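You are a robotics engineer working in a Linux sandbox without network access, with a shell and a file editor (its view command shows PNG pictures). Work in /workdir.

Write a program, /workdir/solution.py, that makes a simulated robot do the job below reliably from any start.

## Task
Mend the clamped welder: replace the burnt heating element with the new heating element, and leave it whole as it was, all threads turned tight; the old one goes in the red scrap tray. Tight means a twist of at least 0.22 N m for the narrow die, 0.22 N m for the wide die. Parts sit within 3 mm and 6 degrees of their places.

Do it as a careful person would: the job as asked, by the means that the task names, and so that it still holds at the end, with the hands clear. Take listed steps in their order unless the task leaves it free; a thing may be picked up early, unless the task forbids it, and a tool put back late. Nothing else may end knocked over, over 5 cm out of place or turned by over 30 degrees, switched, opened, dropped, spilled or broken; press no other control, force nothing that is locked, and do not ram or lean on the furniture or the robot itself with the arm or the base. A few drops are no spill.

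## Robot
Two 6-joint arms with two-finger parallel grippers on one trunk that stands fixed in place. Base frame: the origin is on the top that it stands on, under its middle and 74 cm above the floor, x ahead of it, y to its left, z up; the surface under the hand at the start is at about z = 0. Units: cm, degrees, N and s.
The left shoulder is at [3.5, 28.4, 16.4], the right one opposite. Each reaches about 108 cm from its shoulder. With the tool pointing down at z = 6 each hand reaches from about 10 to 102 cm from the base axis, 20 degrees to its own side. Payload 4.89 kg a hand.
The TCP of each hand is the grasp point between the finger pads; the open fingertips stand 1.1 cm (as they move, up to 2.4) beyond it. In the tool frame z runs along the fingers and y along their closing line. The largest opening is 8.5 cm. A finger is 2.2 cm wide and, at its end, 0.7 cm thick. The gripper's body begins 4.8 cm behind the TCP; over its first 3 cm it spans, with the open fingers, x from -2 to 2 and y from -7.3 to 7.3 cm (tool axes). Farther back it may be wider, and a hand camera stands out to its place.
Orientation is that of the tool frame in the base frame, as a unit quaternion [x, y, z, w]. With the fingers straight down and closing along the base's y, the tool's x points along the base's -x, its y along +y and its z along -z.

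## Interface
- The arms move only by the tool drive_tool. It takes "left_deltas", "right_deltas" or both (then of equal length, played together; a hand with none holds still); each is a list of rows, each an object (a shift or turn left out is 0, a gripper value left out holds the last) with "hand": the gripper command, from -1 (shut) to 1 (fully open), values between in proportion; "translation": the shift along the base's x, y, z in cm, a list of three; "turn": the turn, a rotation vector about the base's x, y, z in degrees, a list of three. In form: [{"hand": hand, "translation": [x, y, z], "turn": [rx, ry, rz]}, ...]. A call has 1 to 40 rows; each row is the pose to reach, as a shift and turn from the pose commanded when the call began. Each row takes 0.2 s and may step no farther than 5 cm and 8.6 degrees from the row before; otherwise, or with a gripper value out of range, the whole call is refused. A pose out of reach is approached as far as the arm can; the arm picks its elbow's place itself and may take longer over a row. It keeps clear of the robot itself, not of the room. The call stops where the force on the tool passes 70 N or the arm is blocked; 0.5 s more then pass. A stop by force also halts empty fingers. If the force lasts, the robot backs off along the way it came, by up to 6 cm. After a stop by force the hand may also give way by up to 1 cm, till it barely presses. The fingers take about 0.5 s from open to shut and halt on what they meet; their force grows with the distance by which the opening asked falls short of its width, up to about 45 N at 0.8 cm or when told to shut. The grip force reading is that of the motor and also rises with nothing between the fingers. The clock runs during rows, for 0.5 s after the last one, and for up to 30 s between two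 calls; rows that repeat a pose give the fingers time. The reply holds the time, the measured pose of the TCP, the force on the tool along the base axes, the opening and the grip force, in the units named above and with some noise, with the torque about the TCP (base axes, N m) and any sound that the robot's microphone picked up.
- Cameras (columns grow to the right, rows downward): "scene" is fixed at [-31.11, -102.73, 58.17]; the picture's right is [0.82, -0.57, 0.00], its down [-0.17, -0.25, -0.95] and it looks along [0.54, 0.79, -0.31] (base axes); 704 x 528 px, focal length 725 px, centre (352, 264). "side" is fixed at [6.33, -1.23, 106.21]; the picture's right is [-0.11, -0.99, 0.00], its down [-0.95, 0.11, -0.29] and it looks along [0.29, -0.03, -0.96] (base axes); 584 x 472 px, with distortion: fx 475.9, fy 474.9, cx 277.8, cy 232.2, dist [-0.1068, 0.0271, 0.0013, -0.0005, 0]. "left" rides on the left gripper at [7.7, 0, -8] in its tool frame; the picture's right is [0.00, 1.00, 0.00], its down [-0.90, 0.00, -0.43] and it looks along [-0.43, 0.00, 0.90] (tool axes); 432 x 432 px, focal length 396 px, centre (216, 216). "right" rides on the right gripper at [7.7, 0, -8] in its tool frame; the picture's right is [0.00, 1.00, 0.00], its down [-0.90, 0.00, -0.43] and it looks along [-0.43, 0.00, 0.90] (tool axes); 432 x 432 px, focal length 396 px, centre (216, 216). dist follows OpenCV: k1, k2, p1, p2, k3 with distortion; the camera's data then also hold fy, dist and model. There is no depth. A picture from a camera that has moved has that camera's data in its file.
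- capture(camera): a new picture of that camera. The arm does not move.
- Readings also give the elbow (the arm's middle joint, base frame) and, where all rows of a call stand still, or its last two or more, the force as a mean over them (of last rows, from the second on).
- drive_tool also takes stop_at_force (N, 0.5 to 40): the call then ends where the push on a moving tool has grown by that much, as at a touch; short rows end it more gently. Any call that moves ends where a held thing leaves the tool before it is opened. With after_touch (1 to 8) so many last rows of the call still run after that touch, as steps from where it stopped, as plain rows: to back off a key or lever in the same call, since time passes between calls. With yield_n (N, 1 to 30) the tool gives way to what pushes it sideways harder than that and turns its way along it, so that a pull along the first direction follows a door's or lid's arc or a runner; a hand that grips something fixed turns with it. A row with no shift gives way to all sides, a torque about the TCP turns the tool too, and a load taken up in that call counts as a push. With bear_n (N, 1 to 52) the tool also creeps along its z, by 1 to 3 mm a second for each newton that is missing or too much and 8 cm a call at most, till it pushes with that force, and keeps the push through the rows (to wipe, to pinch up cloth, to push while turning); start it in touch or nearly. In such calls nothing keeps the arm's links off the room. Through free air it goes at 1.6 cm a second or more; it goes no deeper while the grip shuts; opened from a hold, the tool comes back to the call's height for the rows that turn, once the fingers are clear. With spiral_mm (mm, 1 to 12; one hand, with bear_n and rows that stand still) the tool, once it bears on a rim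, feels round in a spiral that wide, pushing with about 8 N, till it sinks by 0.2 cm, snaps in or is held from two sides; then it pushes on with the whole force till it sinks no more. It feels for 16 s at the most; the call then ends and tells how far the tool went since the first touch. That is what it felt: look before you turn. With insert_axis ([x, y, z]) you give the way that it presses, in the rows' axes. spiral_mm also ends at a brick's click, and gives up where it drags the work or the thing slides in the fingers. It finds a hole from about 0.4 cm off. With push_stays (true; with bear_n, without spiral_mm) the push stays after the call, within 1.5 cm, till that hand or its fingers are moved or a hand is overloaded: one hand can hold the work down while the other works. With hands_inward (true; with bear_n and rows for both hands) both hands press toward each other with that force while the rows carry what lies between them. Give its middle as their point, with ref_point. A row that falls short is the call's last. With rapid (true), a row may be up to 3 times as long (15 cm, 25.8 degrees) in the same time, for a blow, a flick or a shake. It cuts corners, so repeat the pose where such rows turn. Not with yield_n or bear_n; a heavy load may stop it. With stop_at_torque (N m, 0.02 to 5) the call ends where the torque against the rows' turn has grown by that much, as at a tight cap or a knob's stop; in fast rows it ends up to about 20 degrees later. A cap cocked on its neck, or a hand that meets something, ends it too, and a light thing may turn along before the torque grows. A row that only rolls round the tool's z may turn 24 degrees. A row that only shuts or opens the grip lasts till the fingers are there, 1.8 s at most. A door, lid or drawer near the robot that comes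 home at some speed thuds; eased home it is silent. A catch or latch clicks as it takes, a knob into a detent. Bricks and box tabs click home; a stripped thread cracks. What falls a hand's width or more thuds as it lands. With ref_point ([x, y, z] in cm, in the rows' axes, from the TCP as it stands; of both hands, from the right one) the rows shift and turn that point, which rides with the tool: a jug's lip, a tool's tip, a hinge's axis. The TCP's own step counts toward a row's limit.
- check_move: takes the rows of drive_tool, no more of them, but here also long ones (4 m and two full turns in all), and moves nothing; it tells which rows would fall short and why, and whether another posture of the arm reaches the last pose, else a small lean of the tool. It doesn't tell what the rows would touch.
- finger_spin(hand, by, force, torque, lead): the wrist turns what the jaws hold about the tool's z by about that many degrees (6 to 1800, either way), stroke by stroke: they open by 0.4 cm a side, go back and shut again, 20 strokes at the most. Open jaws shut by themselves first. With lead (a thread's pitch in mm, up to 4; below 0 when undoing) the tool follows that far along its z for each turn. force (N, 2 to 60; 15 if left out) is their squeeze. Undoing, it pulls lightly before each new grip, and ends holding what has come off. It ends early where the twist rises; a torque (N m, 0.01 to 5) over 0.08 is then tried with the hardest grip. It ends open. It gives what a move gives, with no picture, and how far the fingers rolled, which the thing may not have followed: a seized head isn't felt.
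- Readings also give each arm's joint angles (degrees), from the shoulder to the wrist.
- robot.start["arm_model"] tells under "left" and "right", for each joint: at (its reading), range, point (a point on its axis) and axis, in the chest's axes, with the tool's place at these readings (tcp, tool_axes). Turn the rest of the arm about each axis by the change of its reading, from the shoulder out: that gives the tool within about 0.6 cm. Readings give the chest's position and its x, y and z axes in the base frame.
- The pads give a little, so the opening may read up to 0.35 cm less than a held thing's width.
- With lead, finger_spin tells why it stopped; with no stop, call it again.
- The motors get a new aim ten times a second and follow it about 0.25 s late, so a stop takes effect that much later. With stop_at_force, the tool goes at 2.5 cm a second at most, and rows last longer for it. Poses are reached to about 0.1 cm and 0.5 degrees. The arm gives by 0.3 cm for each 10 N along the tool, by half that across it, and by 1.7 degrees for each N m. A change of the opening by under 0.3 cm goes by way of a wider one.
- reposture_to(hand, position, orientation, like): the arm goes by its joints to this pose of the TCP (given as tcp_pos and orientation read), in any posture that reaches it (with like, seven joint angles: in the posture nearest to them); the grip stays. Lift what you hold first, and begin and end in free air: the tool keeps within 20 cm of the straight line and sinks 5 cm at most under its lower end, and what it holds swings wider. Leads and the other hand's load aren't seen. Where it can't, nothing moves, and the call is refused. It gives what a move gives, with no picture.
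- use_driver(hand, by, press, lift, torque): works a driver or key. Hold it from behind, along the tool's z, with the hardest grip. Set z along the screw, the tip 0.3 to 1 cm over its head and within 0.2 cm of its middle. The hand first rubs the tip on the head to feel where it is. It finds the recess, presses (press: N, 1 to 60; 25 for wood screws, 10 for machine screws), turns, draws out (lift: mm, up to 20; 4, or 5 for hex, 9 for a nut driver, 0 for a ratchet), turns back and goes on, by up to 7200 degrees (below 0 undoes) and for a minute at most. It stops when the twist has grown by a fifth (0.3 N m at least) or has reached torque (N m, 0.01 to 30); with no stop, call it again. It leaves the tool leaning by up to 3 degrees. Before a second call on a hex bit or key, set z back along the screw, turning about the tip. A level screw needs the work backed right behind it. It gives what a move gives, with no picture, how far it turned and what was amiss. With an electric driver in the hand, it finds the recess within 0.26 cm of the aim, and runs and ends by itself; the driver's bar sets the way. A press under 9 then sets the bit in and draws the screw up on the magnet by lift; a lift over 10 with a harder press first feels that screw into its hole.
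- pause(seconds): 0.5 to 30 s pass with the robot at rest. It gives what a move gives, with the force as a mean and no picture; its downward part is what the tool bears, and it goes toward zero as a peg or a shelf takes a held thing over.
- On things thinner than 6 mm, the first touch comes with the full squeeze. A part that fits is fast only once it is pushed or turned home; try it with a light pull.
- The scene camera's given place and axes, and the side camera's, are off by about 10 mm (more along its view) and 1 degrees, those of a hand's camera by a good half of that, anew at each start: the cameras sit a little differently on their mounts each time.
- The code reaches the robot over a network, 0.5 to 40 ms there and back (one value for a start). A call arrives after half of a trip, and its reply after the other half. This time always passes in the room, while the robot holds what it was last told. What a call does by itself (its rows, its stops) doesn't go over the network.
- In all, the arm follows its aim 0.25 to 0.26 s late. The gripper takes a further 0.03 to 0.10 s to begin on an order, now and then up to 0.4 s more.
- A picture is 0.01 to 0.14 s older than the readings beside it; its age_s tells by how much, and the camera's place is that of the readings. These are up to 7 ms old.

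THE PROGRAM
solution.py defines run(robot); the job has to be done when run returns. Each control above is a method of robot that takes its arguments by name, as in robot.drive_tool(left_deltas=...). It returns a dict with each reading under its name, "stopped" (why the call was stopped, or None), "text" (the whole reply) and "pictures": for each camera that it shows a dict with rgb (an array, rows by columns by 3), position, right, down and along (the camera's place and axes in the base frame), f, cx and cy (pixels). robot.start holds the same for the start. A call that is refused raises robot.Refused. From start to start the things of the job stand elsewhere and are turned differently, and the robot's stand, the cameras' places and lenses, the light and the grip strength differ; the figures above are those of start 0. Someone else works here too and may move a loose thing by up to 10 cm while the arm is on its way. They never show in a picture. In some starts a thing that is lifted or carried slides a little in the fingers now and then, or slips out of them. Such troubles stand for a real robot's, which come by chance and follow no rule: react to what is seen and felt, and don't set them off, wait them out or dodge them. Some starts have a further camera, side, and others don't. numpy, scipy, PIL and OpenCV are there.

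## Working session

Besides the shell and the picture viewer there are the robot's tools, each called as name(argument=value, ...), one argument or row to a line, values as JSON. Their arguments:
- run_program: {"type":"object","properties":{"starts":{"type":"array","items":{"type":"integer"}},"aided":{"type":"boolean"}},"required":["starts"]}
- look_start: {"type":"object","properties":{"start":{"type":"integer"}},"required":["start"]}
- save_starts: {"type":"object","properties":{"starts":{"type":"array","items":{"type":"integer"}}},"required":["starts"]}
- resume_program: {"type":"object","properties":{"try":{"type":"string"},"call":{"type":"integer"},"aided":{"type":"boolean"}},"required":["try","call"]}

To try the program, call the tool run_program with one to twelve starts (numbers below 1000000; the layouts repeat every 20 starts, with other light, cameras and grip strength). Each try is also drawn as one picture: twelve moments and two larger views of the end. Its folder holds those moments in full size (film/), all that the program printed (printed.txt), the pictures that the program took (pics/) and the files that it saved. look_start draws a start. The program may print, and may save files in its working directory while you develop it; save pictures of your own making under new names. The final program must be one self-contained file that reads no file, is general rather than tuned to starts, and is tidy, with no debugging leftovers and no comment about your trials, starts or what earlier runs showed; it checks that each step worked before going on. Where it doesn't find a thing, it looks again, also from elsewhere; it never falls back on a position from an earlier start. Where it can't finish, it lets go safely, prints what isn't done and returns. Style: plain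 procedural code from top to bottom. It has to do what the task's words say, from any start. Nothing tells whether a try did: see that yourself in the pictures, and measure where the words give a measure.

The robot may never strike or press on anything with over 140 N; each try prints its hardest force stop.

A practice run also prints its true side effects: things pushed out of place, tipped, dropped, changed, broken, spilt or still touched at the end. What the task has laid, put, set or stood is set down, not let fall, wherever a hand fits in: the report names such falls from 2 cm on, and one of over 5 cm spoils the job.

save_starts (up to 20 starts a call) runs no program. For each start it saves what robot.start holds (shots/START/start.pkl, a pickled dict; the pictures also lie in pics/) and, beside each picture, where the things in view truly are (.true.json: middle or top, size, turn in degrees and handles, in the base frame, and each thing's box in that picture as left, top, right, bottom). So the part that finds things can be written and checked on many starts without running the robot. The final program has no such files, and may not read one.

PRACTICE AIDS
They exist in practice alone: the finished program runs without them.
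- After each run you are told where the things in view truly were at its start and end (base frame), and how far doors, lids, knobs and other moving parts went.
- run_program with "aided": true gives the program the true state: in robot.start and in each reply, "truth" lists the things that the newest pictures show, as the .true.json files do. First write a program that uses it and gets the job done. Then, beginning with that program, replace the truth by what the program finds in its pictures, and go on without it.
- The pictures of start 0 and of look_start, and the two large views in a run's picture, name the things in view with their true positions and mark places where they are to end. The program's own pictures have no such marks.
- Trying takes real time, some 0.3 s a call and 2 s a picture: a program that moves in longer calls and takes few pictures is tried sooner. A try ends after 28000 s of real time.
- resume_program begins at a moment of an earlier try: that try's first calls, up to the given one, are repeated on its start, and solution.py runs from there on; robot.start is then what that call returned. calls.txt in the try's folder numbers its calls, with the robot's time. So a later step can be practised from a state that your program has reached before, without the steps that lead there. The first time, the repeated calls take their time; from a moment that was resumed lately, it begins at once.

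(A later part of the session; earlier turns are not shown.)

View /workdir/dev/v1.png

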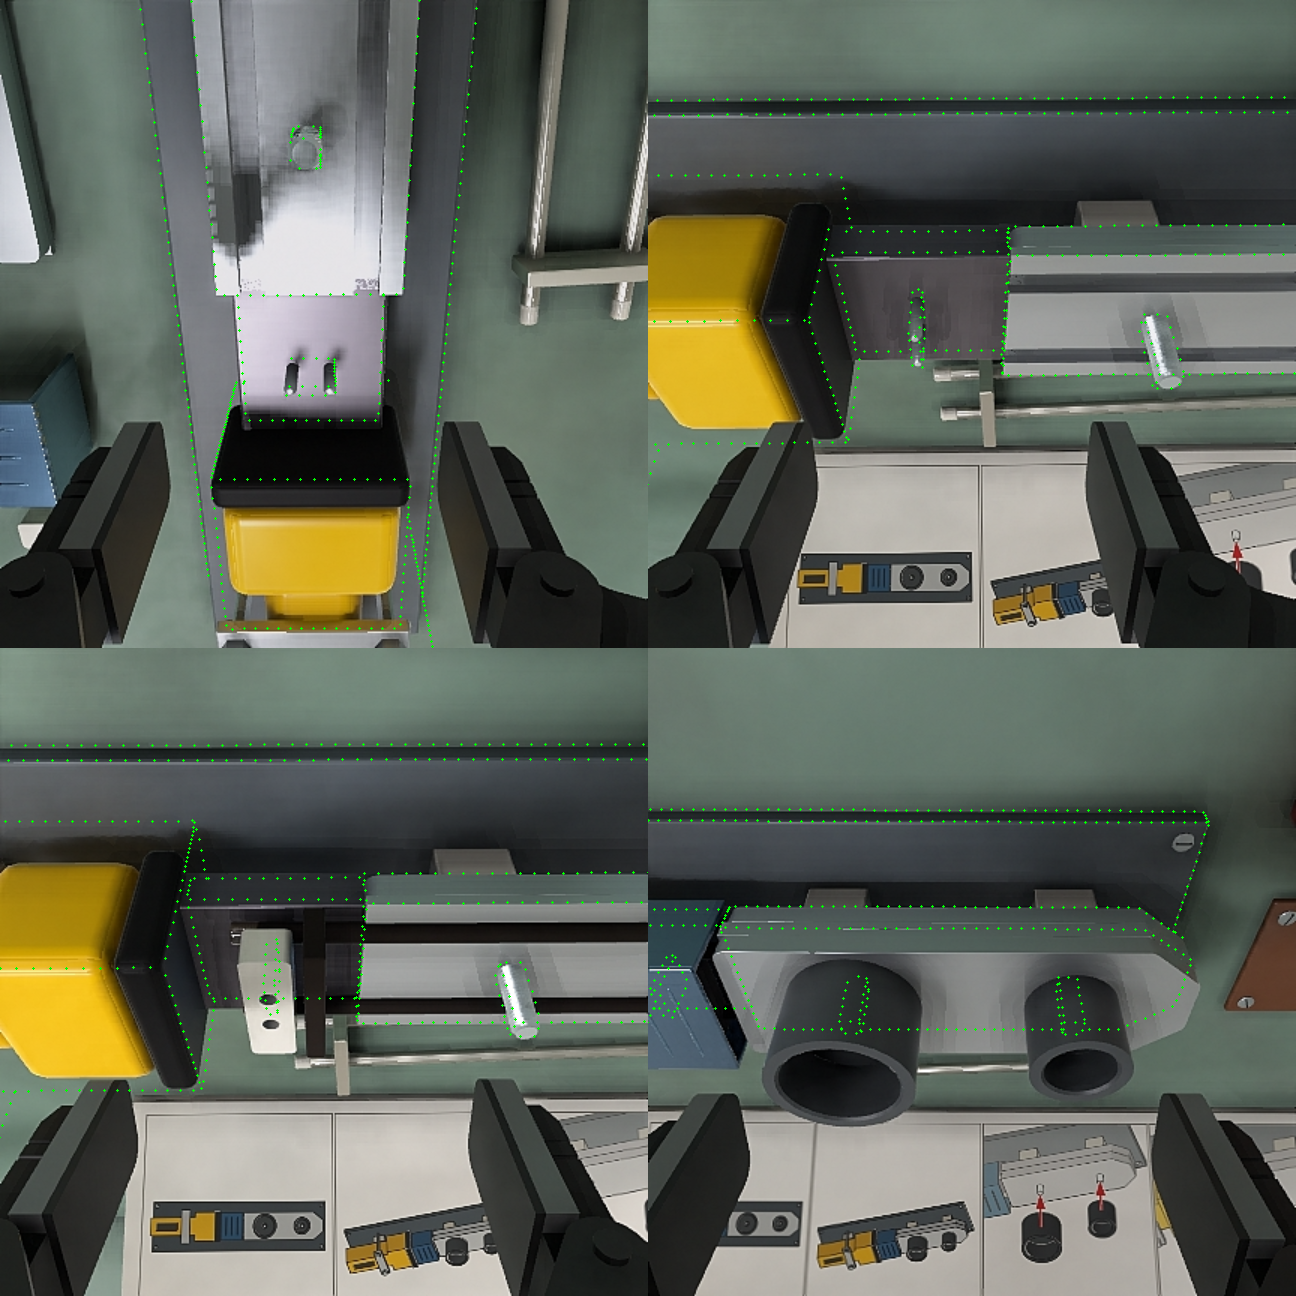

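```bash
cd /workdir; wc -l src/*; cat src/00_head* src/10_geometry* src/20_shapes*
```

```text
    7 src/00_head.py
  175 src/10_geometry.py
   77 src/20_shapes.py
  144 src/30_vision.py
  184 src/40_motion.py
  215 src/50_finding.py
  297 src/60_job.py
 1099 total
"""Replaces the burnt heating element of the clamped welder, with the left arm and its camera.

The dies, the terminal guard, the upper half plate and the porcelain bridge come off and wait on
the table; the burnt element goes into the scrap tray; the new one goes in and the rest goes back
in the leaflet's order.  Things are found by fitting edge models of them to the pictures.
Units are cm, degrees and N; poses are 4 x 4 matrices in the base frame.
"""
import math
from contextlib import suppress
from types import SimpleNamespace

import cv2
import numpy as np
from scipy import fft, ndimage
from scipy.spatial.transform import Rotation


# ---------------------------------------------------------------- poses

def frame(position=(0, 0, 0), turn=(0, 0, 0)):
    """A 4 x 4 pose from a position and a rotation vector in degrees."""
    pose = np.eye(4)
    pose[:3, :3] = Rotation.from_rotvec(np.array(turn, float), degrees=True).as_matrix()
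    pose[:3, 3] = position
    return pose


def upright(x, y, z, yaw=0.0):
    return frame((x, y, z), (0, 0, yaw))


def inverse(pose):
    return np.linalg.inv(pose)


def carry(pose, points):
    """Points given in a frame, seen from outside it."""
    return np.asarray(points, float) @ pose[:3, :3].T + pose[:3, 3]


def turn_of(pose):
    return Rotation.from_matrix(pose[:3, :3]).as_rotvec(degrees=True)


def yaw_of(pose):
    return math.degrees(math.atan2(pose[1, 0], pose[0, 0]))


def tilt_of(pose):
    return math.degrees(math.acos(np.clip(pose[2, 2], -1, 1)))


def apart(first, second):
    """Distance and angle between two poses."""
    between = inverse(first) @ second
    return np.linalg.norm(between[:3, 3]), np.linalg.norm(turn_of(between))


def raised(pose, height):
    return frame((0, 0, height)) @ pose


def unit(vectors):
    return vectors / (np.linalg.norm(vectors, axis=-1, keepdims=True) + 1e-12)


# ---------------------------------------------------------------- shapes
# A shape has edge samples (point, tangent and the normals of the two faces
# that meet there) and convex solids (rows of bounding planes).

SAMPLE_STEP = 0.2
UP = np.array([0.0, 0.0, 1.0])


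def samples(*columns):
    return np.stack(np.broadcast_arrays(*columns), axis=-2).reshape(-1, 4, 3)


def walk(path):
    """Evenly spaced points along a polyline in the xy plane, with their tangents."""
    path = np.c_[np.array(path, float), np.zeros(len(path))]
    sides = np.diff(path, axis=0)
    ends = np.cumsum(np.linalg.norm(sides, axis=1))
    way = np.arange(SAMPLE_STEP / 2, ends[-1], SAMPLE_STEP)
    side = np.searchsorted(ends, way)
    tangents = unit(sides)[side]
    return path[side + 1] - tangents * (ends[side] - way)[:, None], tangents


def prism(outline, low, high):
    """An upright prism over a counter-clockwise outline; its solid holds only for a convex one."""
    points, tangents = walk(outline + outline[:1])
    outward = np.cross(tangents, UP)
    corners = np.c_[outline, np.zeros(len(outline))]
    walls = unit(np.cross(np.roll(corners, -1, axis=0) - corners, UP))
    heights = np.arange(low + SAMPLE_STEP / 2, high, SAMPLE_STEP)[:, None, None]
    edges = [samples(points + high * UP, tangents, outward, UP),
             samples(points + low * UP, tangents, outward, -UP),
             samples(corners + heights * UP, UP, walls, np.roll(walls, 1, axis=0))]
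    planes = np.r_[np.c_[walls, -(walls * corners).sum(1)], [[0, 0, 1, -high], [0, 0, -1, low]]]
    return {"edges": np.concatenate(edges), "solids": [planes]}


def marking(outline, height):
    """A closed line on a level face, such as the rim of a hole."""
    points, tangents = walk(outline + outline[:1])
    return {"edges": samples(points + height * UP, tangents, UP, -UP), "solids": []}


def tube(path, height, radius):
    """A round rod along a level path; only its silhouette shows."""
    points, tangents = walk(path)
    outward = np.cross(tangents, UP)

    def around(shift):
        angles = np.radians(np.arange(0, 360, 15) + shift)[:, None, None]
        return np.cos(angles) * outward + np.sin(angles) * UP

    surface = points + height * UP + radius * around(0)
    return {"edges": samples(surface, tangents, around(-7.5), around(7.5)), "solids": []}


def arc(x, y, radius, first, last, count):
    return [(x + radius * math.cos(a), y + radius * math.sin(a))
            for a in np.radians(np.linspace(first, last, count))]


def circle(x, y, radius):
    return arc(x, y, radius, 0, 360, 37)[:-1]


def oblong(near, far, half_width, y=0.0):
    return [(near, y - half_width), (far, y - half_width), (far, y + half_width), (near, y + half_width)]


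def rounded(length, width, radius):
    x, y = length / 2 - radius, width / 2 - radius
    return (arc(x, y, radius, 0, 90, 5) + arc(-x, y, radius, 90, 180, 5)
            + arc(-x, -y, radius, 180, 270, 5) + arc(x, -y, radius, 270, 360, 5))


def joined(*shapes):
    return {"edges": np.concatenate([shape["edges"] for shape in shapes]),
            "solids": [solid for shape in shapes for solid in shape["solids"]]}


def posed(shape, pose):
    edges = shape["edges"] @ pose[:3, :3].T
    edges[:, 0] += pose[:3, 3]
    return {"edges": edges, "solids": [solid @ inverse(pose) for solid in shape["solids"]]}


def unseen(shape):
    """A shape that hides and blocks but whose edges aren't looked for."""
    return {"edges": shape["edges"][:0], "solids": shape["solids"]}


def wire(shape):
    """A shape whose edges are looked for but which hides nothing."""
    return {"edges": shape["edges"], "solids": []}


def visible_edges(shape, eye, screens=()):
    """The edge samples that show from the point eye, past the shape itself and the screens."""
    edges = shape["edges"]
    rays = eye - edges[:, 0]
    facing = (edges[:, 2:] * rays[:, None]).sum(2) > 0
    sharp = (edges[:, 2] * edges[:, 3]).sum(1) < 0.7
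    edges = edges[(facing[:, 0] != facing[:, 1]) | (sharp & facing[:, 0])]
    for planes in [*shape["solids"], *screens]:
        depth = edges[:, 0] @ planes[:, :3].T + planes[:, 3] + 0.02
        rate = (eye - edges[:, 0]) @ planes[:, :3].T + 1e-9
        crossing = -depth / rate
        enters = np.where(rate < 0, crossing, 0).max(1, initial=0)
        leaves = np.where(rate > 0, crossing, 1).min(1, initial=1)
        edges = edges[enters >= leaves]
    return edges


def clearance(points, solids):
    """About how far each point is outside all the solids."""
    return np.min([(points @ planes[:, :3].T + planes[:, 3]).max(1) for planes in solids], axis=0)


# ---------------------------------------------------------------- the things of the job
# The welder's frame lies on the table under the middle of the heating plate, with x towards
# the handle.  A part's frame lies under its middle and is parallel to the welder's when fitted.

def die_shape(radius, bore, height):
    return joined(prism(circle(0, 0, radius), 0, height), marking(circle(0, 0, bore), height))


def guard_shape(length=4.55, half=2.79, height=3.6, wall=0.2):
    section = [(-half, 0), (wall - half, 0), (wall - half, height - wall), (half - wall, height - wall),
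               (half - wall, 0), (half, 0), (half, height), (-half, height)]
    lying = frame(turn=(0, 0, 90)) @ frame(turn=(90, 0, 0))
    return joined(posed(wire(prism(section, -length / 2, length / 2)), lying),
                  unseen(prism(oblong(-length / 2, length / 2, half), height - wall, height)),
                  *[unseen(prism(oblong(-length / 2, length / 2, wall / 2, side * (half - wall / 2)), 0, height))
                    for side in (-1, 1)])


FLANGE = 7.54
PLATE_OUTLINE = [(-8.5, -1.28), (-6.4, -2.8), (8.5, -2.8), (8.5, 2.8), (-6.4, 2.8), (-8.5, 1.28)]
PLATE = joined(prism(PLATE_OUTLINE, 0, 1.2), *[marking(circle(x, 0, 0.46), 1.2) for x in (-4, 4)])
BRIDGE = joined(prism(oblong(-0.7, 0.7, 2.2), 0, 1.2), *[marking(circle(0, y, 0.25), 1.2) for y in (-0.6, 0.6)])
ELEMENT = joined(tube([(FLANGE - 0.26, 1.7)] + arc(-7.8, 0, 1.7, 90, 270, 7) + [(FLANGE - 0.26, -1.7)], 0.29, 0.29),
                 prism(oblong(FLANGE - 0.26, FLANGE + 0.26, 2.39), 0, 1.9),
                 *[tube([(FLANGE + 0.26, y), (9.95, y)], 0.29, 0.3) for y in (-1.7, 1.7)])
TRAY = prism(rounded(25, 10, 1.0), 0, 2.2)
TRAY_FLOOR = 0.4
BODY = joined(prism(oblong(-9, 30, 5), 0, 0.8),
              *[marking(circle(-8.2, y, 0.4), 0.85) for y in (-4.2, 4.2)],
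              unseen(prism(PLATE_OUTLINE, 3.0, 4.2)),
              *[unseen(prism(oblong(x - 0.35, x + 0.35, 0.35), 4.2, 6.4)) for x in (-4, 4)],
              unseen(prism(oblong(8.5, 13.5, 2.3), 2.6, 3.5)),
              unseen(prism(oblong(11.05, 11.35, 0.75), 3.5, 5.3)),
              unseen(prism(oblong(13.5, 20, 3.0), 0.8, 6.6)),
              unseen(prism(oblong(20, 31, 4.0), 0.8, 8.0)))


def part(shape, seat, size, grip, clear, push=8, symmetry=360):
    """seat: x and z in the welder; size: length, width and height; grip: x and z of the fingertips;
    clear: the height above the seat where it is free; push: the force that seats it;
    symmetry: the turn after which it looks the same, 0 if it is round."""
    return SimpleNamespace(shape=shape, seat=frame((seat[0], 0, seat[1])), size=size, grip=grip,
                           clear=clear, push=push, symmetry=symmetry)


NARROW, WIDE, GUARD, UPPER = "narrow die", "wide die", "terminal guard", "upper half plate"
PORCELAIN, BURNT, NEW, SCRAP = "porcelain bridge", "burnt heating element", "new heating element", "scrap tray"
PARTS = {
    NARROW: part(die_shape(1.75, 1.25, 2.88), (-4, 5.4), (3.5, 3.5, 2.9), (0, 0.8), 1.5, symmetry=0),
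    WIDE: part(die_shape(2.5, 2.06, 3.54), (4, 5.4), (5, 5, 3.5), (0, 1.0), 1.5, symmetry=0),
    GUARD: part(guard_shape(), (11.1, 2.65), (4.6, 5.6, 3.7), (0, 1.4), 4.2, push=14, symmetry=180),
    UPPER: part(PLATE, (0, 4.2), (17, 5.6, 1.2), (0, 0.2), 2.6),
    PORCELAIN: part(BRIDGE, (11.2, 4.5), (1.4, 4.4, 1.2), (0.4, 0.2), 1.5, symmetry=180),
    BURNT: part(ELEMENT, (2.39, 3.8), (19.8, 4.8, 1.9), (FLANGE + 0.1, 0.4), 1.2),
    NEW: part(ELEMENT, (2.39, 3.8), (19.8, 4.8, 1.9), (FLANGE + 0.1, 0.4), 1.2),
    SCRAP: part(TRAY, (0, 0), (25, 10, 2.2), None, 0, symmetry=180),
}
WELDER = joined(BODY, posed(prism(PLATE_OUTLINE, 0, 2.4), frame((0, 0, 3.0))),
                *[posed(PARTS[name].shape, PARTS[name].seat) for name in (NARROW, WIDE, GUARD)])

TOOL_DOWN = frame(turn=(0, 180, 0))
WIDEST = 8.5


def tip_reach(gap):
    """How far the fingertips stand beyond the TCP at this opening."""
    return float(np.interp(gap, [2, 3.5, 5.05, 5.63, 7.05, 8.53], [2.4, 2.29, 2.09, 1.97, 1.62, 1.06]))


def fingers(gap, margin):
    """The two fingers in the tool's frame, grown by a margin."""
    inner, outer, tip = gap / 2 - margin, gap / 2 + 0.7 + margin, tip_reach(gap) + margin
    side = [(inner, -6), (outer + 2.6, -6), (outer + 2.6, tip - 4.5), (outer, tip), (inner, tip)]
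    finger = posed(prism(side, -1.1 - margin, 1.1 + margin), frame(turn=(90, 0, 0)))
    return joined(*[posed(finger, frame(turn=(0, 0, turn))) for turn in (-90, 90)])
```

```bash
cd /workdir; cat src/30_vision* src/40_motion*
```

```text
# ---------------------------------------------------------------- vision

def edge_field(image, blur):
    """Edge energy of a colour image by doubled direction, in units of the image's own grain."""
    mix = np.array([[1, 1, 1], [2, -2, 0], [1, 1, -2]], np.float32) / 3
    channels = cv2.GaussianBlur(image.astype(np.float32) @ mix.T, (0, 0), blur)
    across = cv2.Sobel(channels, cv2.CV_32F, 1, 0)
    down = cv2.Sobel(channels, cv2.CV_32F, 0, 1)
    field = np.dstack([(across ** 2 - down ** 2).sum(2), (2 * across * down).sum(2)])
    energy = np.linalg.norm(field, axis=2)
    return field / (np.median(energy[energy > 0]) + 1.0)


def make_view(picture, tool, gap):
    """What the fitting needs of a hand-camera picture."""
    rgb = np.ascontiguousarray(picture["rgb"], np.uint8)
    if picture.get("dist") is not None:
        lens = [[picture["f"], 0, picture["cx"]], [0, picture.get("fy", picture["f"]), picture["cy"]], [0, 0, 1]]
        square = [[picture["f"], 0, picture["cx"]], [0, picture["f"], picture["cy"]], [0, 0, 1]]
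        rgb = cv2.undistort(rgb, np.array(lens), np.array(picture["dist"], float), None, np.array(square))
    camera = frame(picture["position"])
    axes = np.array([picture["right"], picture["down"], picture["along"]], float)
    camera[:3, :3] = Rotation.from_matrix(axes.T).as_matrix()
    doubled = cv2.resize(rgb, None, fx=2, fy=2, interpolation=cv2.INTER_CUBIC)
    return {"rgb": rgb, "field": edge_field(doubled, 1.4), "camera": camera, "tool": tool,
            "f": picture["f"], "centre": np.array([picture["cx"], picture["cy"]]) - 0.5,
            "fingers": posed(fingers(gap, 0.2), tool)}


def project(view, to_camera, points):
    local = carry(to_camera, points)
    return local[..., :2] / np.maximum(local[..., 2:], 0.5) * view["f"] + view["centre"]


def in_picture(view, pixels, border=3):
    size = np.array(view["rgb"].shape[1::-1])
    return ((pixels > border) & (pixels < size - 1 - border)).all(-1)


def match_edges(shape, pose, view, mount, reach, screens=()):
    """For each visible edge sample: its pixel and normal, and the offset and merit of the picture's edges near it."""
    camera = inverse(pose) @ view["camera"] @ mount
    edges = visible_edges(shape, camera[:3, 3], [solid @ pose for solid in [*view["fingers"]["solids"], *screens]])
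    edges = edges[in_picture(view, project(view, inverse(camera), edges[:, 0]))]
    pixels = project(view, inverse(camera), edges[:, 0])
    along = unit(project(view, inverse(camera), edges[:, 0] + 0.01 * edges[:, 1]) - pixels)
    normals = along[:, ::-1] * [1, -1]
    if not len(edges):
        return edges, pixels, normals, np.zeros(0), np.zeros(0)

    steps = np.arange(-2.5 * reach - 0.5, 2.5 * reach + 0.6, 0.5)
    grid = 2 * (pixels[:, None] + normals[:, None] * steps[:, None]) + 0.5
    field = cv2.remap(view["field"], grid.astype(np.float32), None, cv2.INTER_LINEAR)
    doubled = np.c_[normals[:, 0] ** 2 - normals[:, 1] ** 2, 2 * normals[:, 0] * normals[:, 1]]
    strength = np.sqrt(np.maximum((field * doubled[:, None]).sum(2), 0))
    before, middle, after = strength[:, :-2], strength[:, 1:-1], strength[:, 2:]
    peaks = (middle > before) & (middle >= after)
    offsets = steps[1:-1] + 0.25 * (after - before) / np.maximum(2 * middle - before - after, 1e-6) * peaks
    merit = peaks * middle ** 2 / (middle ** 2 + 16) * np.exp(-0.5 * (offsets / reach) ** 2)
    return edges, pixels, normals, (merit * offsets).sum(1) / (merit.sum(1) + 1e-6), merit.max(1)


def fit(shape, pose, views, mount, spread, reaches, mount_spread=1e-4, screens=()):
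    """Moves a shape, and the camera on its mount if allowed, until the edges agree with the views.

    spread and mount_spread bound the three shifts and three turns; reaches are the
    shrinking search widths in pixels.  Returns the pose, the mount and a score from 0 to 1.
    """
    stiffness = np.diag(1 / np.r_[np.ones(6) * spread, np.ones(6) * mount_spread] ** 2)
    change = np.zeros(12)

    def state(values):
        return pose @ frame(values[:3], values[3:6]), mount @ frame(values[6:9], values[9:])

    for reach in reaches:
        now, seat = state(change)
        nudged = [state(change + 1e-3 * axis) for axis in np.eye(12)]
        normal, gradient, earned, possible = stiffness.copy(), -stiffness @ change, 0.0, 5.0
        for view in views:
            edges, pixels, normals, offsets, merit = match_edges(shape, now, view, seat, reach, screens)
            # Long lengthwise edges must not outvote the few that run across.
            lengthwise = np.abs(edges[:, 1, 0]) > 0.95
            share = np.where(lengthwise, min(1, ((~lengthwise).sum() + 10) / (lengthwise.sum() + 10)), 1)
            moved = np.array([project(view, inverse(view["camera"] @ m) @ p, edges[:, 0]) for p, m in nudged])
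            slopes = ((moved - pixels) * normals).sum(2) / 1e-3
            weighted = slopes * share * merit / max(reach, 1.5) ** 2
            normal += weighted @ slopes.T
            gradient += weighted @ offsets
            earned += share @ merit
            possible += share.sum()
        change += np.linalg.solve(normal, gradient)
    return (*state(change), earned / possible)


def level_grid(middle, cells, cell, height):
    """Points of a level square round middle; columns run along x and rows along y."""
    ticks = (np.arange(cells) - cells // 2) * cell
    return np.dstack([*np.meshgrid(middle[0] + ticks, middle[1] + ticks), np.full((cells, cells), height)])


def resample(view, mount, grid):
    """The picture's colours at the grid points, and where they are really seen."""
    to_camera = inverse(view["camera"] @ mount)
    pixels = project(view, to_camera, grid).astype(np.float32)
    clear = np.zeros(view["rgb"].shape[:2], np.uint8)
    clear[3:-3, 3:-3] = 1
    outline = view["fingers"]["edges"][:, 0]
    for side in np.split(project(view, to_camera, outline).astype(np.int32), 2):
        cv2.fillConvexPoly(clear, cv2.convexHull(side), 0)
    colours = cv2.remap(view["rgb"], pixels, None, cv2.INTER_LINEAR, borderMode=cv2.BORDER_REPLICATE)
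    return colours, cv2.remap(clear, pixels, None, cv2.INTER_NEAREST) > 0


def search(shape, rest, view, mount, middle, yaw_step, count, cells=320, cell=0.2):
    """The likeliest places and yaws of a shape lying in the pose rest, by matching its outline from above."""
    edges = visible_edges(posed(shape, rest), 1e4 * UP)
    edges = edges[np.abs(edges[:, 1, 2]) < 0.7]
    levels = np.round(edges[:, 0, 2] / 1.5)
    layers = []
    for level in np.unique(levels):
        chosen = edges[levels == level]
        colours, seen = resample(view, mount, level_grid(middle, cells, cell, chosen[:, 0, 2].mean()))
        field = edge_field(colours, 0.7) @ np.array([1, 1j]) * seen
        field = ndimage.gaussian_filter(field / (np.abs(field) + 16), 0.8)
        layers.append((chosen[:, 0] @ [1, 1j, 0], chosen[:, 1] @ [1, 1j, 0], fft.fft2(field.astype(np.complex64))))

    yaws = np.arange(0, 360, yaw_step)
    scores = []
    for turn in np.exp(1j * np.radians(yaws)):
        spectrum = 0
        for points, tangents, layer in layers:
            spots = np.round(points * turn / cell)
            template = np.zeros((cells, cells), np.complex64)
            np.add.at(template, (spots.imag.astype(int), spots.real.astype(int)), -(tangents * turn) ** 2)
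            spectrum = spectrum + layer * fft.fft2(template).conj()
        scores.append(fft.ifft2(spectrum).real)
    scores = np.array(scores)
    window = (max(1, 30 // yaw_step), 9, 9)
    peaks = np.argwhere(scores == ndimage.maximum_filter(scores, window, mode="wrap"))
    peaks = peaks[np.argsort(-scores[tuple(peaks.T)])[:count]]
    grid = level_grid(middle, cells, cell, 0.0)
    return [upright(*grid[row, column], yaws[k]) @ rest for k, row, column in peaks]


# ---------------------------------------------------------------- moving the arm

SHOULDER = np.array([6.0, 42.0, 16.4])
UPPER_ARM, FOREARM, WRIST_OFFSET, WRIST_DROP, HAND_LENGTH = 42.5, 39.2, 13.4, 10.0, 24.2
WRIST_RANGE = 168
ELBOW_ROOM = 51.3
CARRY_HEIGHT = 9.6


class Setback(Exception):
    """A step didn't work out."""


def reading_pose(reply, hand):
    pose = frame(reply[hand + "_tcp_pos"])
    pose[:3, :3] = Rotation.from_quat(reply[hand + "_orientation"]).as_matrix()
    return pose


def read(job, reply):
    job.reply = reply
    job.tool = reading_pose(reply, "left")
    job.gap = reply["left_finger_gap"]
    job.wrist = reply["left_joint angles"][-1]


def drive(job, rows, **options):
    """Plays rows on the left arm and tells whether all of them ran.  Notices a lost part."""
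    read(job, job.robot.drive_tool(left_deltas=rows, **options))
    if job.held:
        job.places[job.held] = job.tool @ job.in_hand
        if job.gap < 0.5 * job.held_width:
            name, job.held = job.held, None
            raise Setback(f"the {name} slipped out of the fingers")
    return job.reply["stopped"] is None


def row_between(start, end):
    return {"translation": (end[:3, 3] - start[:3, 3]).tolist(), "turn": turn_of(end @ inverse(start)).tolist()}


def arm_heading(tool):
    """The direction in which the arm stretches to reach this pose."""
    x, y, _ = carry(tool, (0, 0, -HAND_LENGTH)) - SHOULDER
    return math.degrees(math.atan2(y, x) + math.asin(min(1, WRIST_OFFSET / math.hypot(x, y))))


def leftmost(tool):
    """How far to the left the elbow or the wrist stands at this pose."""
    out, side, _ = upright(0, 0, 0, arm_heading(tool))[:3, :3].T
    wrist = carry(tool, (0, 0, -HAND_LENGTH)) - SHOULDER - WRIST_DROP * unit(np.cross(tool[:3, 2], side))
    span = math.hypot(wrist @ out, wrist[2])
    bend = math.acos(np.clip((UPPER_ARM ** 2 + span ** 2 - FOREARM ** 2) / (2 * UPPER_ARM * span), -1, 1))
    elbow = UPPER_ARM * math.cos(math.atan2(wrist[2], wrist @ out) + bend)
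    return SHOULDER[1] + max(elbow * out[1], (wrist @ out) * out[1] - 2)


def off_the_wall(job, tool, pivot):
    """The pose, leaned about the point pivot as far as it takes to keep the arm off the wall on the left."""
    limit = SHOULDER[1] + 5 if job.welder is None else job.welder[1, 3] + ELBOW_ROOM
    for lean in range(30):
        leaned = frame(pivot, (lean, lean, 0)) @ frame(-pivot) @ tool
        if leftmost(leaned) < limit:
            break
    return leaned


def wrist_angle(tool):
    return (yaw_of(tool @ TOOL_DOWN) - arm_heading(tool) + 180) % 360 - 180


def course(start, end, pivot, stride=1.0):
    """Poses from start to end: the point pivot of the tool goes straight, and the wrist stays in its range."""
    swing = wrist_angle(end) + arm_heading(end) - wrist_angle(start) - arm_heading(start)
    lean = turn_of(inverse(upright(0, 0, 0, swing) @ start) @ end)
    first, last = carry(start, pivot), carry(end, pivot)
    count = max(1, math.ceil(max(np.linalg.norm(last - first) / 3.5, (abs(swing) + np.linalg.norm(lean)) / 7.5) / stride))
    poses = []
    for share in np.arange(1, count + 1) / count:
        pose = upright(0, 0, 0, swing * share) @ start @ frame(turn=lean * share)
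        pose[:3, 3] += first + (last - first) * share - carry(pose, pivot)
        poses.append(pose)
    return poses


def go(job, *targets):
    """Moves through the targets and comes to rest.  A held part turns about its own middle."""
    pivot = job.in_hand[:3, 3] if job.held else np.zeros(3)
    poses = [job.tool]
    for start, target in zip([job.tool, *targets], targets):
        for pose in course(start, target, pivot):
            poses += course(poses[-1], off_the_wall(job, pose, pose[:3, 3]), pivot, 1.05)
    poses.append(poses[-1])
    for first in range(0, len(poses) - 1, 22):
        if not drive(job, [row_between(poses[first], pose) for pose in poses[first + 1:first + 23]]):
            raise Setback("the arm was stopped on its way")
    distance, angle = apart(job.tool, poses[-1])
    if distance > 1.5 or angle > 5:
        raise Setback("the arm fell short of its aim")


def settle(job, target, tolerance):
    """Goes to a pose and corrects what the arm has missed it by, sideways and at the held part's middle."""
    go(job, target)
    point = job.in_hand[:3, 3] if job.held else np.zeros(3)
    for _ in range(6):
        shift = (carry(target, point) - carry(job.tool, point)) * (1, 1, 0)
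        turn = turn_of(target @ inverse(job.tool))
        turn *= np.abs(turn) > (0.45, 0.45, 0.25)
        if np.abs(shift).max() < tolerance and not turn.any():
            break
        drive(job, [{"translation": (0.7 * shift).tolist(), "turn": (0.7 * turn).tolist()}] * 2)


def at_height(pose, height):
    return raised(pose, height - pose[2, 3])


def travel(job, target):
    """Up, round, across and down to the target, keeping the hand and its load over the welder's top."""
    below = 2.4
    if job.held:
        below = job.tool[2, 3] - carry(job.tool @ job.in_hand, PARTS[job.held].shape["edges"][:, 0])[:, 2].min()
    height = max(job.table + CARRY_HEIGHT + below, job.tool[2, 3], target[2, 3])
    start, end = at_height(job.tool, height), at_height(target, height)
    stations = [start]
    if job.held:
        turned = end.copy()
        turned[:3, 3] += (start @ job.in_hand - end @ job.in_hand)[:3, 3]
        stations.append(turned)
    if job.welder is not None and abs(end[1, 3] - start[1, 3]) > 10:
        # The leaflet stands behind the welder, so long sideways ways are made in front of it.
        lane = job.welder[0, 3] + 9
        stations += [frame((lane - pose[0, 3], 0, 0)) @ pose for pose in (stations[-1], end) if pose[0, 3] > lane]
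    go(job, *stations, end, target)


def reachable(job, target):
    if abs(wrist_angle(target)) > WRIST_RANGE:
        return False
    poses = course(job.tool, at_height(target, target[2, 3] + 12), np.zeros(3))
    rows = [row_between(job.tool, pose) for pose in poses[len(poses) // 2::8] + poses[-1:] + [target]]
    reply = job.robot.check_move(left_deltas=rows)
    return "every row is in reach" in reply["text"]


def feel(job, shift, force, step):
    """Moves straight in steps until the push has grown by force.  Tells whether it touched."""
    count = min(40, math.ceil(np.linalg.norm(shift) / step))
    rows = [{"translation": (np.array(shift) * (i + 1) / count).tolist()} for i in range(count)]
    return not drive(job, rows, stop_at_force=force)


def roll(job, angle, rise=0.0, step=23.8, **options):
    """Turns the hand about the vertical through the held part, rising evenly meanwhile."""
    axis = carry(job.tool, job.in_hand[:3, 3] * bool(job.held))
    count = max(1, math.ceil(abs(angle) / step))
    poses = [upright(*axis + rise * share * UP, angle * share) @ frame(-axis) @ job.tool
             for share in np.arange(1, count + 1) / count]
    rows = [dict(row_between(job.tool, pose), turn=[0, 0, angle * (i + 1) / count]) for i, pose in enumerate(poses)]
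    return drive(job, rows, **options)


def open_to(job, gap):
    job.held = None
    if abs(job.gap - gap) > 0.3:
        drive(job, [{"hand": min(1.0, 2 * gap / WIDEST - 1)}])


def shut_on(job, name, width, in_hand):
    drive(job, [{"hand": -1.0}])
    if abs(job.gap - width) > 0.4:
        raise Setback(f"the fingers didn't close on the {name}")
    job.held, job.held_width, job.in_hand = name, width, in_hand


def stow_right_arm(job):
    tool = reading_pose(job.reply, "right")
    shift = np.array([55, -52, 42]) - tool[:3, 3]
    count = math.ceil(np.linalg.norm(shift) / 4) + 1
    rows = [{"translation": (shift * (i + 1) / count).tolist()} for i in range(count)]
    read(job, job.robot.drive_tool(right_deltas=rows))
```

```bash
cd /workdir; cat src/50_finding*
```

```text
# ---------------------------------------------------------------- finding things

COARSE = [8, 8, 6, 6, 4, 4, 4, 3, 3, 3, 2, 2, 1.5, 1, 1]
FINE = [4, 4, 3, 3, 2, 2, 1.5, 1, 1]
LEVEL = [1, 1, 0.1, 0.5, 0.5, 5]
LOOSE = [2, 2, 2, 15, 10, 10]
SURVEY = [(34, 32), (34, 9), (34, -14)]
FARTHER = [(40, 37), (24, 38), (22, 16), (40, 10), (24, -8)]
SURE, PLAUSIBLE = 0.55, 0.38


def snap(job):
    return make_view(job.robot.capture(camera="left")["pictures"]["left"], job.tool, job.gap)


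def look(job, point, distance, yaw=0.0, lean=25.0):
    """A picture of a point from this distance; at a lean of 25 the camera looks straight down."""
    tool = upright(0, 0, 0, yaw) @ frame(turn=(0, lean, 0)) @ TOOL_DOWN
    tool[:3, 3] = np.array(point) - carry(tool @ job.camera_in_tool, (0, 0, distance))
    travel(job, off_the_wall(job, tool, np.array(point)))
    drive(job, [{"translation": [0, 0, 0]}])
    return snap(job)


def best_fit(job, shape, starts, views, spread, reaches, screens=()):
    fits = [fit(shape, start, views, job.mount, spread, reaches, screens=screens) for start in starts]
    pose, _, score = max(fits, key=lambda found: found[2])
    return pose, score


def find_welder(job):
    """Finds the welder and, from pictures all round it, how the camera really sits on the hand."""
    for spots in (SURVEY, FARTHER):
        surveyed = [look(job, (x, y, 0), 50) for x, y in spots]
        job.survey += surveyed
        starts = [start for view, spot in zip(surveyed, spots)
                  for start in search(WELDER, np.eye(4), view, job.mount, spot, 3, 2, cells=400)]
        fits = [fit(WELDER, start, surveyed, job.mount, [2, 2, 1, 0.01, 0.01, 3], COARSE, 0.3) for start in starts]
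        rough, _, score = max(fits, key=lambda found: found[2])
        if score < PLAUSIBLE:
            continue
        views = [look(job, carry(rough, (x, 0, 5)), 25, yaw, lean)
                 for x, yaw, lean in [(8, 0, 25), (-3, 0, 0), (0, 90, 0), (6, 45, 20), (5, -90, 0),
                                      (2, -160, 15), (-2, -90, -15), (7, -90, 25)]]
        spread = [2, 2, 0.5, 0.01, 0.01, 3]
        pose, mount, _ = fit(WELDER, rough, views + surveyed, job.mount, spread, [20, 20, 16, 16, 12, 12] + COARSE, 0.6)
        pose, mount, score = fit(WELDER, pose, views + surveyed, mount, spread, FINE, 0.6)
        if score > SURE:
            job.welder, job.mount, job.table = pose, mount, pose[2, 3]
            return
    raise Setback("the welder wasn't found")


def seat_of(job, name):
    return job.welder @ PARTS[name].seat


def screens_for(job, name):
    """The solids that may hide part of a thing: the welder and the other parts."""
    others = [posed(PARTS[other].shape, pose) for other, pose in job.places.items() if other not in (name, SCRAP)]
    return joined(posed(BODY, job.welder), *others)["solids"]


def colour_fits(job, name, pose, view):
    """Whether the picture shows the tray red, the burnt element dark or the new one bright at this pose."""
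    if name not in (SCRAP, BURNT, NEW):
        return True
    rows = (-3, -1, 1, 3) if name == SCRAP else (-1.7, 1.7)
    points = [(x, y, 0.4) for x in np.arange(-7, 7, 0.5) for y in rows]
    pixels = project(view, inverse(view["camera"] @ job.mount) @ pose, points)
    colours = view["rgb"][tuple(pixels[in_picture(view, pixels)].round().astype(int).T[::-1])].astype(float)
    if not len(colours):
        return False
    if name == SCRAP:
        return np.mean(colours[:, 0] > 1.8 * colours[:, 1:].max(1)) > 0.4
    return (np.median(colours.mean(1)) < 0.6 * np.median(view["rgb"].mean(2))) == (name == BURNT)


def facing_like(name, pose, model):
    """Of the poses that look the same for this thing, the one nearest in yaw to model."""
    symmetry = PARTS[name].symmetry
    turn = yaw_of(inverse(pose) @ model)
    return pose @ upright(0, 0, 0, symmetry * round(turn / symmetry) if symmetry else turn)


def recognise(job, name, views, middle):
    """The best pose of a loose thing in these views, and its score."""
    thing = PARTS[name]
    element = thing.shape is ELEMENT
    yaw_step = 360 if not thing.symmetry else 3 if thing.size[0] > 10 else 6
    rest = frame((0, 0, job.table + 0.7 * element))
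    variants = [(-0.7, 0), (0.7, 0), (0, 15), (0, -15)] if element else [(0, 0)]
    spread = LEVEL if name == SCRAP else LOOSE
    screens = screens_for(job, name)
    best, best_score = None, 0.0
    for place in search(thing.shape, rest, views[0], job.mount, middle, yaw_step, 4):
        ray = views[0]["camera"][:3, 3] - place[:3, 3]
        starts = [frame(ray * rise / ray[2]) @ place @ frame(turn=(tilt, 0, 0)) for rise, tilt in variants]
        pose, score = best_fit(job, thing.shape, starts, views, spread, COARSE, screens)
        if score > best_score and colour_fits(job, name, pose, views[0]):
            best, best_score = pose, score
    return best, best_score


def locate(job, name):
    """Finds a loose thing: first where it last was, then from high over the rest of the table."""
    yaw = yaw_of(job.welder) if job.held else 0

    def from_near(guess):
        for _ in range(3):
            middle = (*guess[:2, 3], job.table + 1)
            aim = np.minimum(middle, job.welder[:3, 3] + (10, 38, 1))
            views = [look(job, aim, 36, yaw, 25), look(job, aim, 32, yaw, 0)]
            guess, score = recognise(job, name, views, middle)
            if score < PLAUSIBLE or np.linalg.norm(guess[:2, 3] - middle[:2]) < 5:
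                break
        return score, guess, views

    found = [from_near(job.places[name])] if name in job.places else []
    for x, y in SURVEY + FARTHER:
        if any(score > SURE for score, _, _ in found):
            break
        guess, score = recognise(job, name, [look(job, (x, y, job.table), 50, yaw)], (x, y))
        if score > PLAUSIBLE and guess[0, 3] < job.welder[0, 3] + 25:
            found.append(from_near(guess))
    score, pose, views = max(found, key=lambda entry: entry[0], default=(0, None, None))
    if score < PLAUSIBLE:
        raise Setback(f"the {name} wasn't found")
    job.places[name] = facing_like(name, pose, job.places.get(name, job.welder))
    job.views[name] = views


def note_from_survey(job, name):
    """Notes where a thing lies if the first pictures show it."""
    found = [recognise(job, name, [view], view["camera"][:2, 3]) for view in job.survey]
    pose, score = max(found, key=lambda entry: entry[1])
    if score > PLAUSIBLE:
        job.places[name] = facing_like(name, pose, job.welder)


def confirm(job, name, pose, view, earlier=()):
    """Checks in a close picture that a thing lies at about this pose, and returns its exact pose."""
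    spread = [0.5, 0.5, 0.5, 5, 5, 3] if earlier else LEVEL
    screens = screens_for(job, name)
    starts = [pose @ frame((x, y, 0)) for x, y in [(0, 0), (0.3, 0), (-0.3, 0), (0, 0.3), (0, -0.3)]]
    found, score = best_fit(job, PARTS[name].shape, starts, [view, *earlier], spread, COARSE, screens)
    if earlier:
        score = best_fit(job, PARTS[name].shape, [found], [view], LEVEL, FINE[4:], screens)[1]
    if score < PLAUSIBLE or apart(found, pose)[0] > 1.0 or name == SCRAP and not colour_fits(job, name, found, view):
        raise Setback(f"the {name} isn't where it was")
    return facing_like(name, found, pose)


def measure_in_hand(job):
    """Measures how the held part sits in the fingers, where it can slide and swing between the pads."""
    name, expected = job.held, job.tool @ job.in_hand
    view = snap(job)
    pose, score = best_fit(job, PARTS[name].shape, [expected], [view], [0.3, 0.2, 0.02, 0.3, 0.5, 0.3], COARSE)
    starts = [job.tool @ frame((x, 0, z), (0, swing, 0)) @ job.in_hand
              for x, z, swing in [(-0.4, 0, 0), (0.4, 0, 0), (0, -0.4, 0), (0, 0.4, 0), (0, 0.8, 0),
                                  (0, 0, -6), (0, 0, 6), (0, 0, -14), (0, 0, 14)]]
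    slid, slid_score = best_fit(job, PARTS[name].shape, starts, [view], [0.5, 0.2, 0.5, 0.3, 3, 0.3], [12, 12] + COARSE)
    if slid_score > score + 0.06:
        pose, score = slid, slid_score
    if score < 0.3:
        raise Setback(f"the {name} has shifted in the fingers")
    job.in_hand = inverse(job.tool) @ facing_like(name, pose, expected)


MAP_CELLS, MAP_CELL = 220, 0.5


def map_table(job):
    """Marks, on a grid in the welder's frame, where the first pictures show the colour of the bare table."""
    grid = level_grid((0, 0), MAP_CELLS, MAP_CELL, 0.0)
    layers = [resample(dict(view, rgb=cv2.blur(view["rgb"], (5, 5))), job.mount, carry(job.welder, grid))
              for view in job.survey]
    colours, seen = map(np.array, zip(*layers))
    hues = colours / (colours.sum(3, keepdims=True) + 10.0)
    beside_welder = seen & (np.abs(grid[..., 1]) > 6) & (np.abs(grid[..., 1]) < 13)
    covered = seen & (np.linalg.norm(hues - np.median(hues[beside_welder], axis=0), axis=3) > 0.018)
    job.bare = seen.any(0) & ~ndimage.binary_opening(covered.any(0), np.ones((2, 2)))


def free_spot(job, name, avoid=()):
    """The nearest place on the bare table with room for a part and for the hand round it."""
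    grid = level_grid((0, 0), MAP_CELLS, MAP_CELL, 0.0)
    points = carry(job.welder, grid)

    def beside(pose, length, width):
        local = np.abs(carry(inverse(pose), points))
        return (local[..., 0] < length / 2) & (local[..., 1] < width / 2)

    def room(free, length, width):
        return ndimage.minimum_filter(free, (int(width / MAP_CELL) | 1, int(length / MAP_CELL) | 1), mode="constant")

    length, width, _ = PARTS[name].size
    empty = job.bare.copy()
    for other, pose in [*job.places.items(), *job.spots.items()]:
        if other != name:
            empty &= ~beside(pose, *PARTS[other].size[:2])
    for pose in avoid:
        empty &= ~beside(pose, length, width)
    fits = room(empty & ~beside(job.welder @ frame((10.5, 0, 0)), 39, 10), length + 5, 13.5)
    fits &= (points[..., 0] > 15) & (points[..., 0] < job.welder[0, 3] + 20) & (np.abs(grid[..., 0]) < 45)
    spots = grid[fits]
    spots = spots[np.argsort(np.linalg.norm(spots - PARTS[name].seat[:3, 3] + (0, 12, 0), axis=1))]
    while len(spots):
        pose = job.welder @ frame(spots[0])
        if reachable(job, pose @ usual_grip(name)):
            return pose
        spots = spots[np.linalg.norm(spots - spots[0], axis=1) > 4]
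    raise Setback(f"there is no room for the {name} on the table")
```

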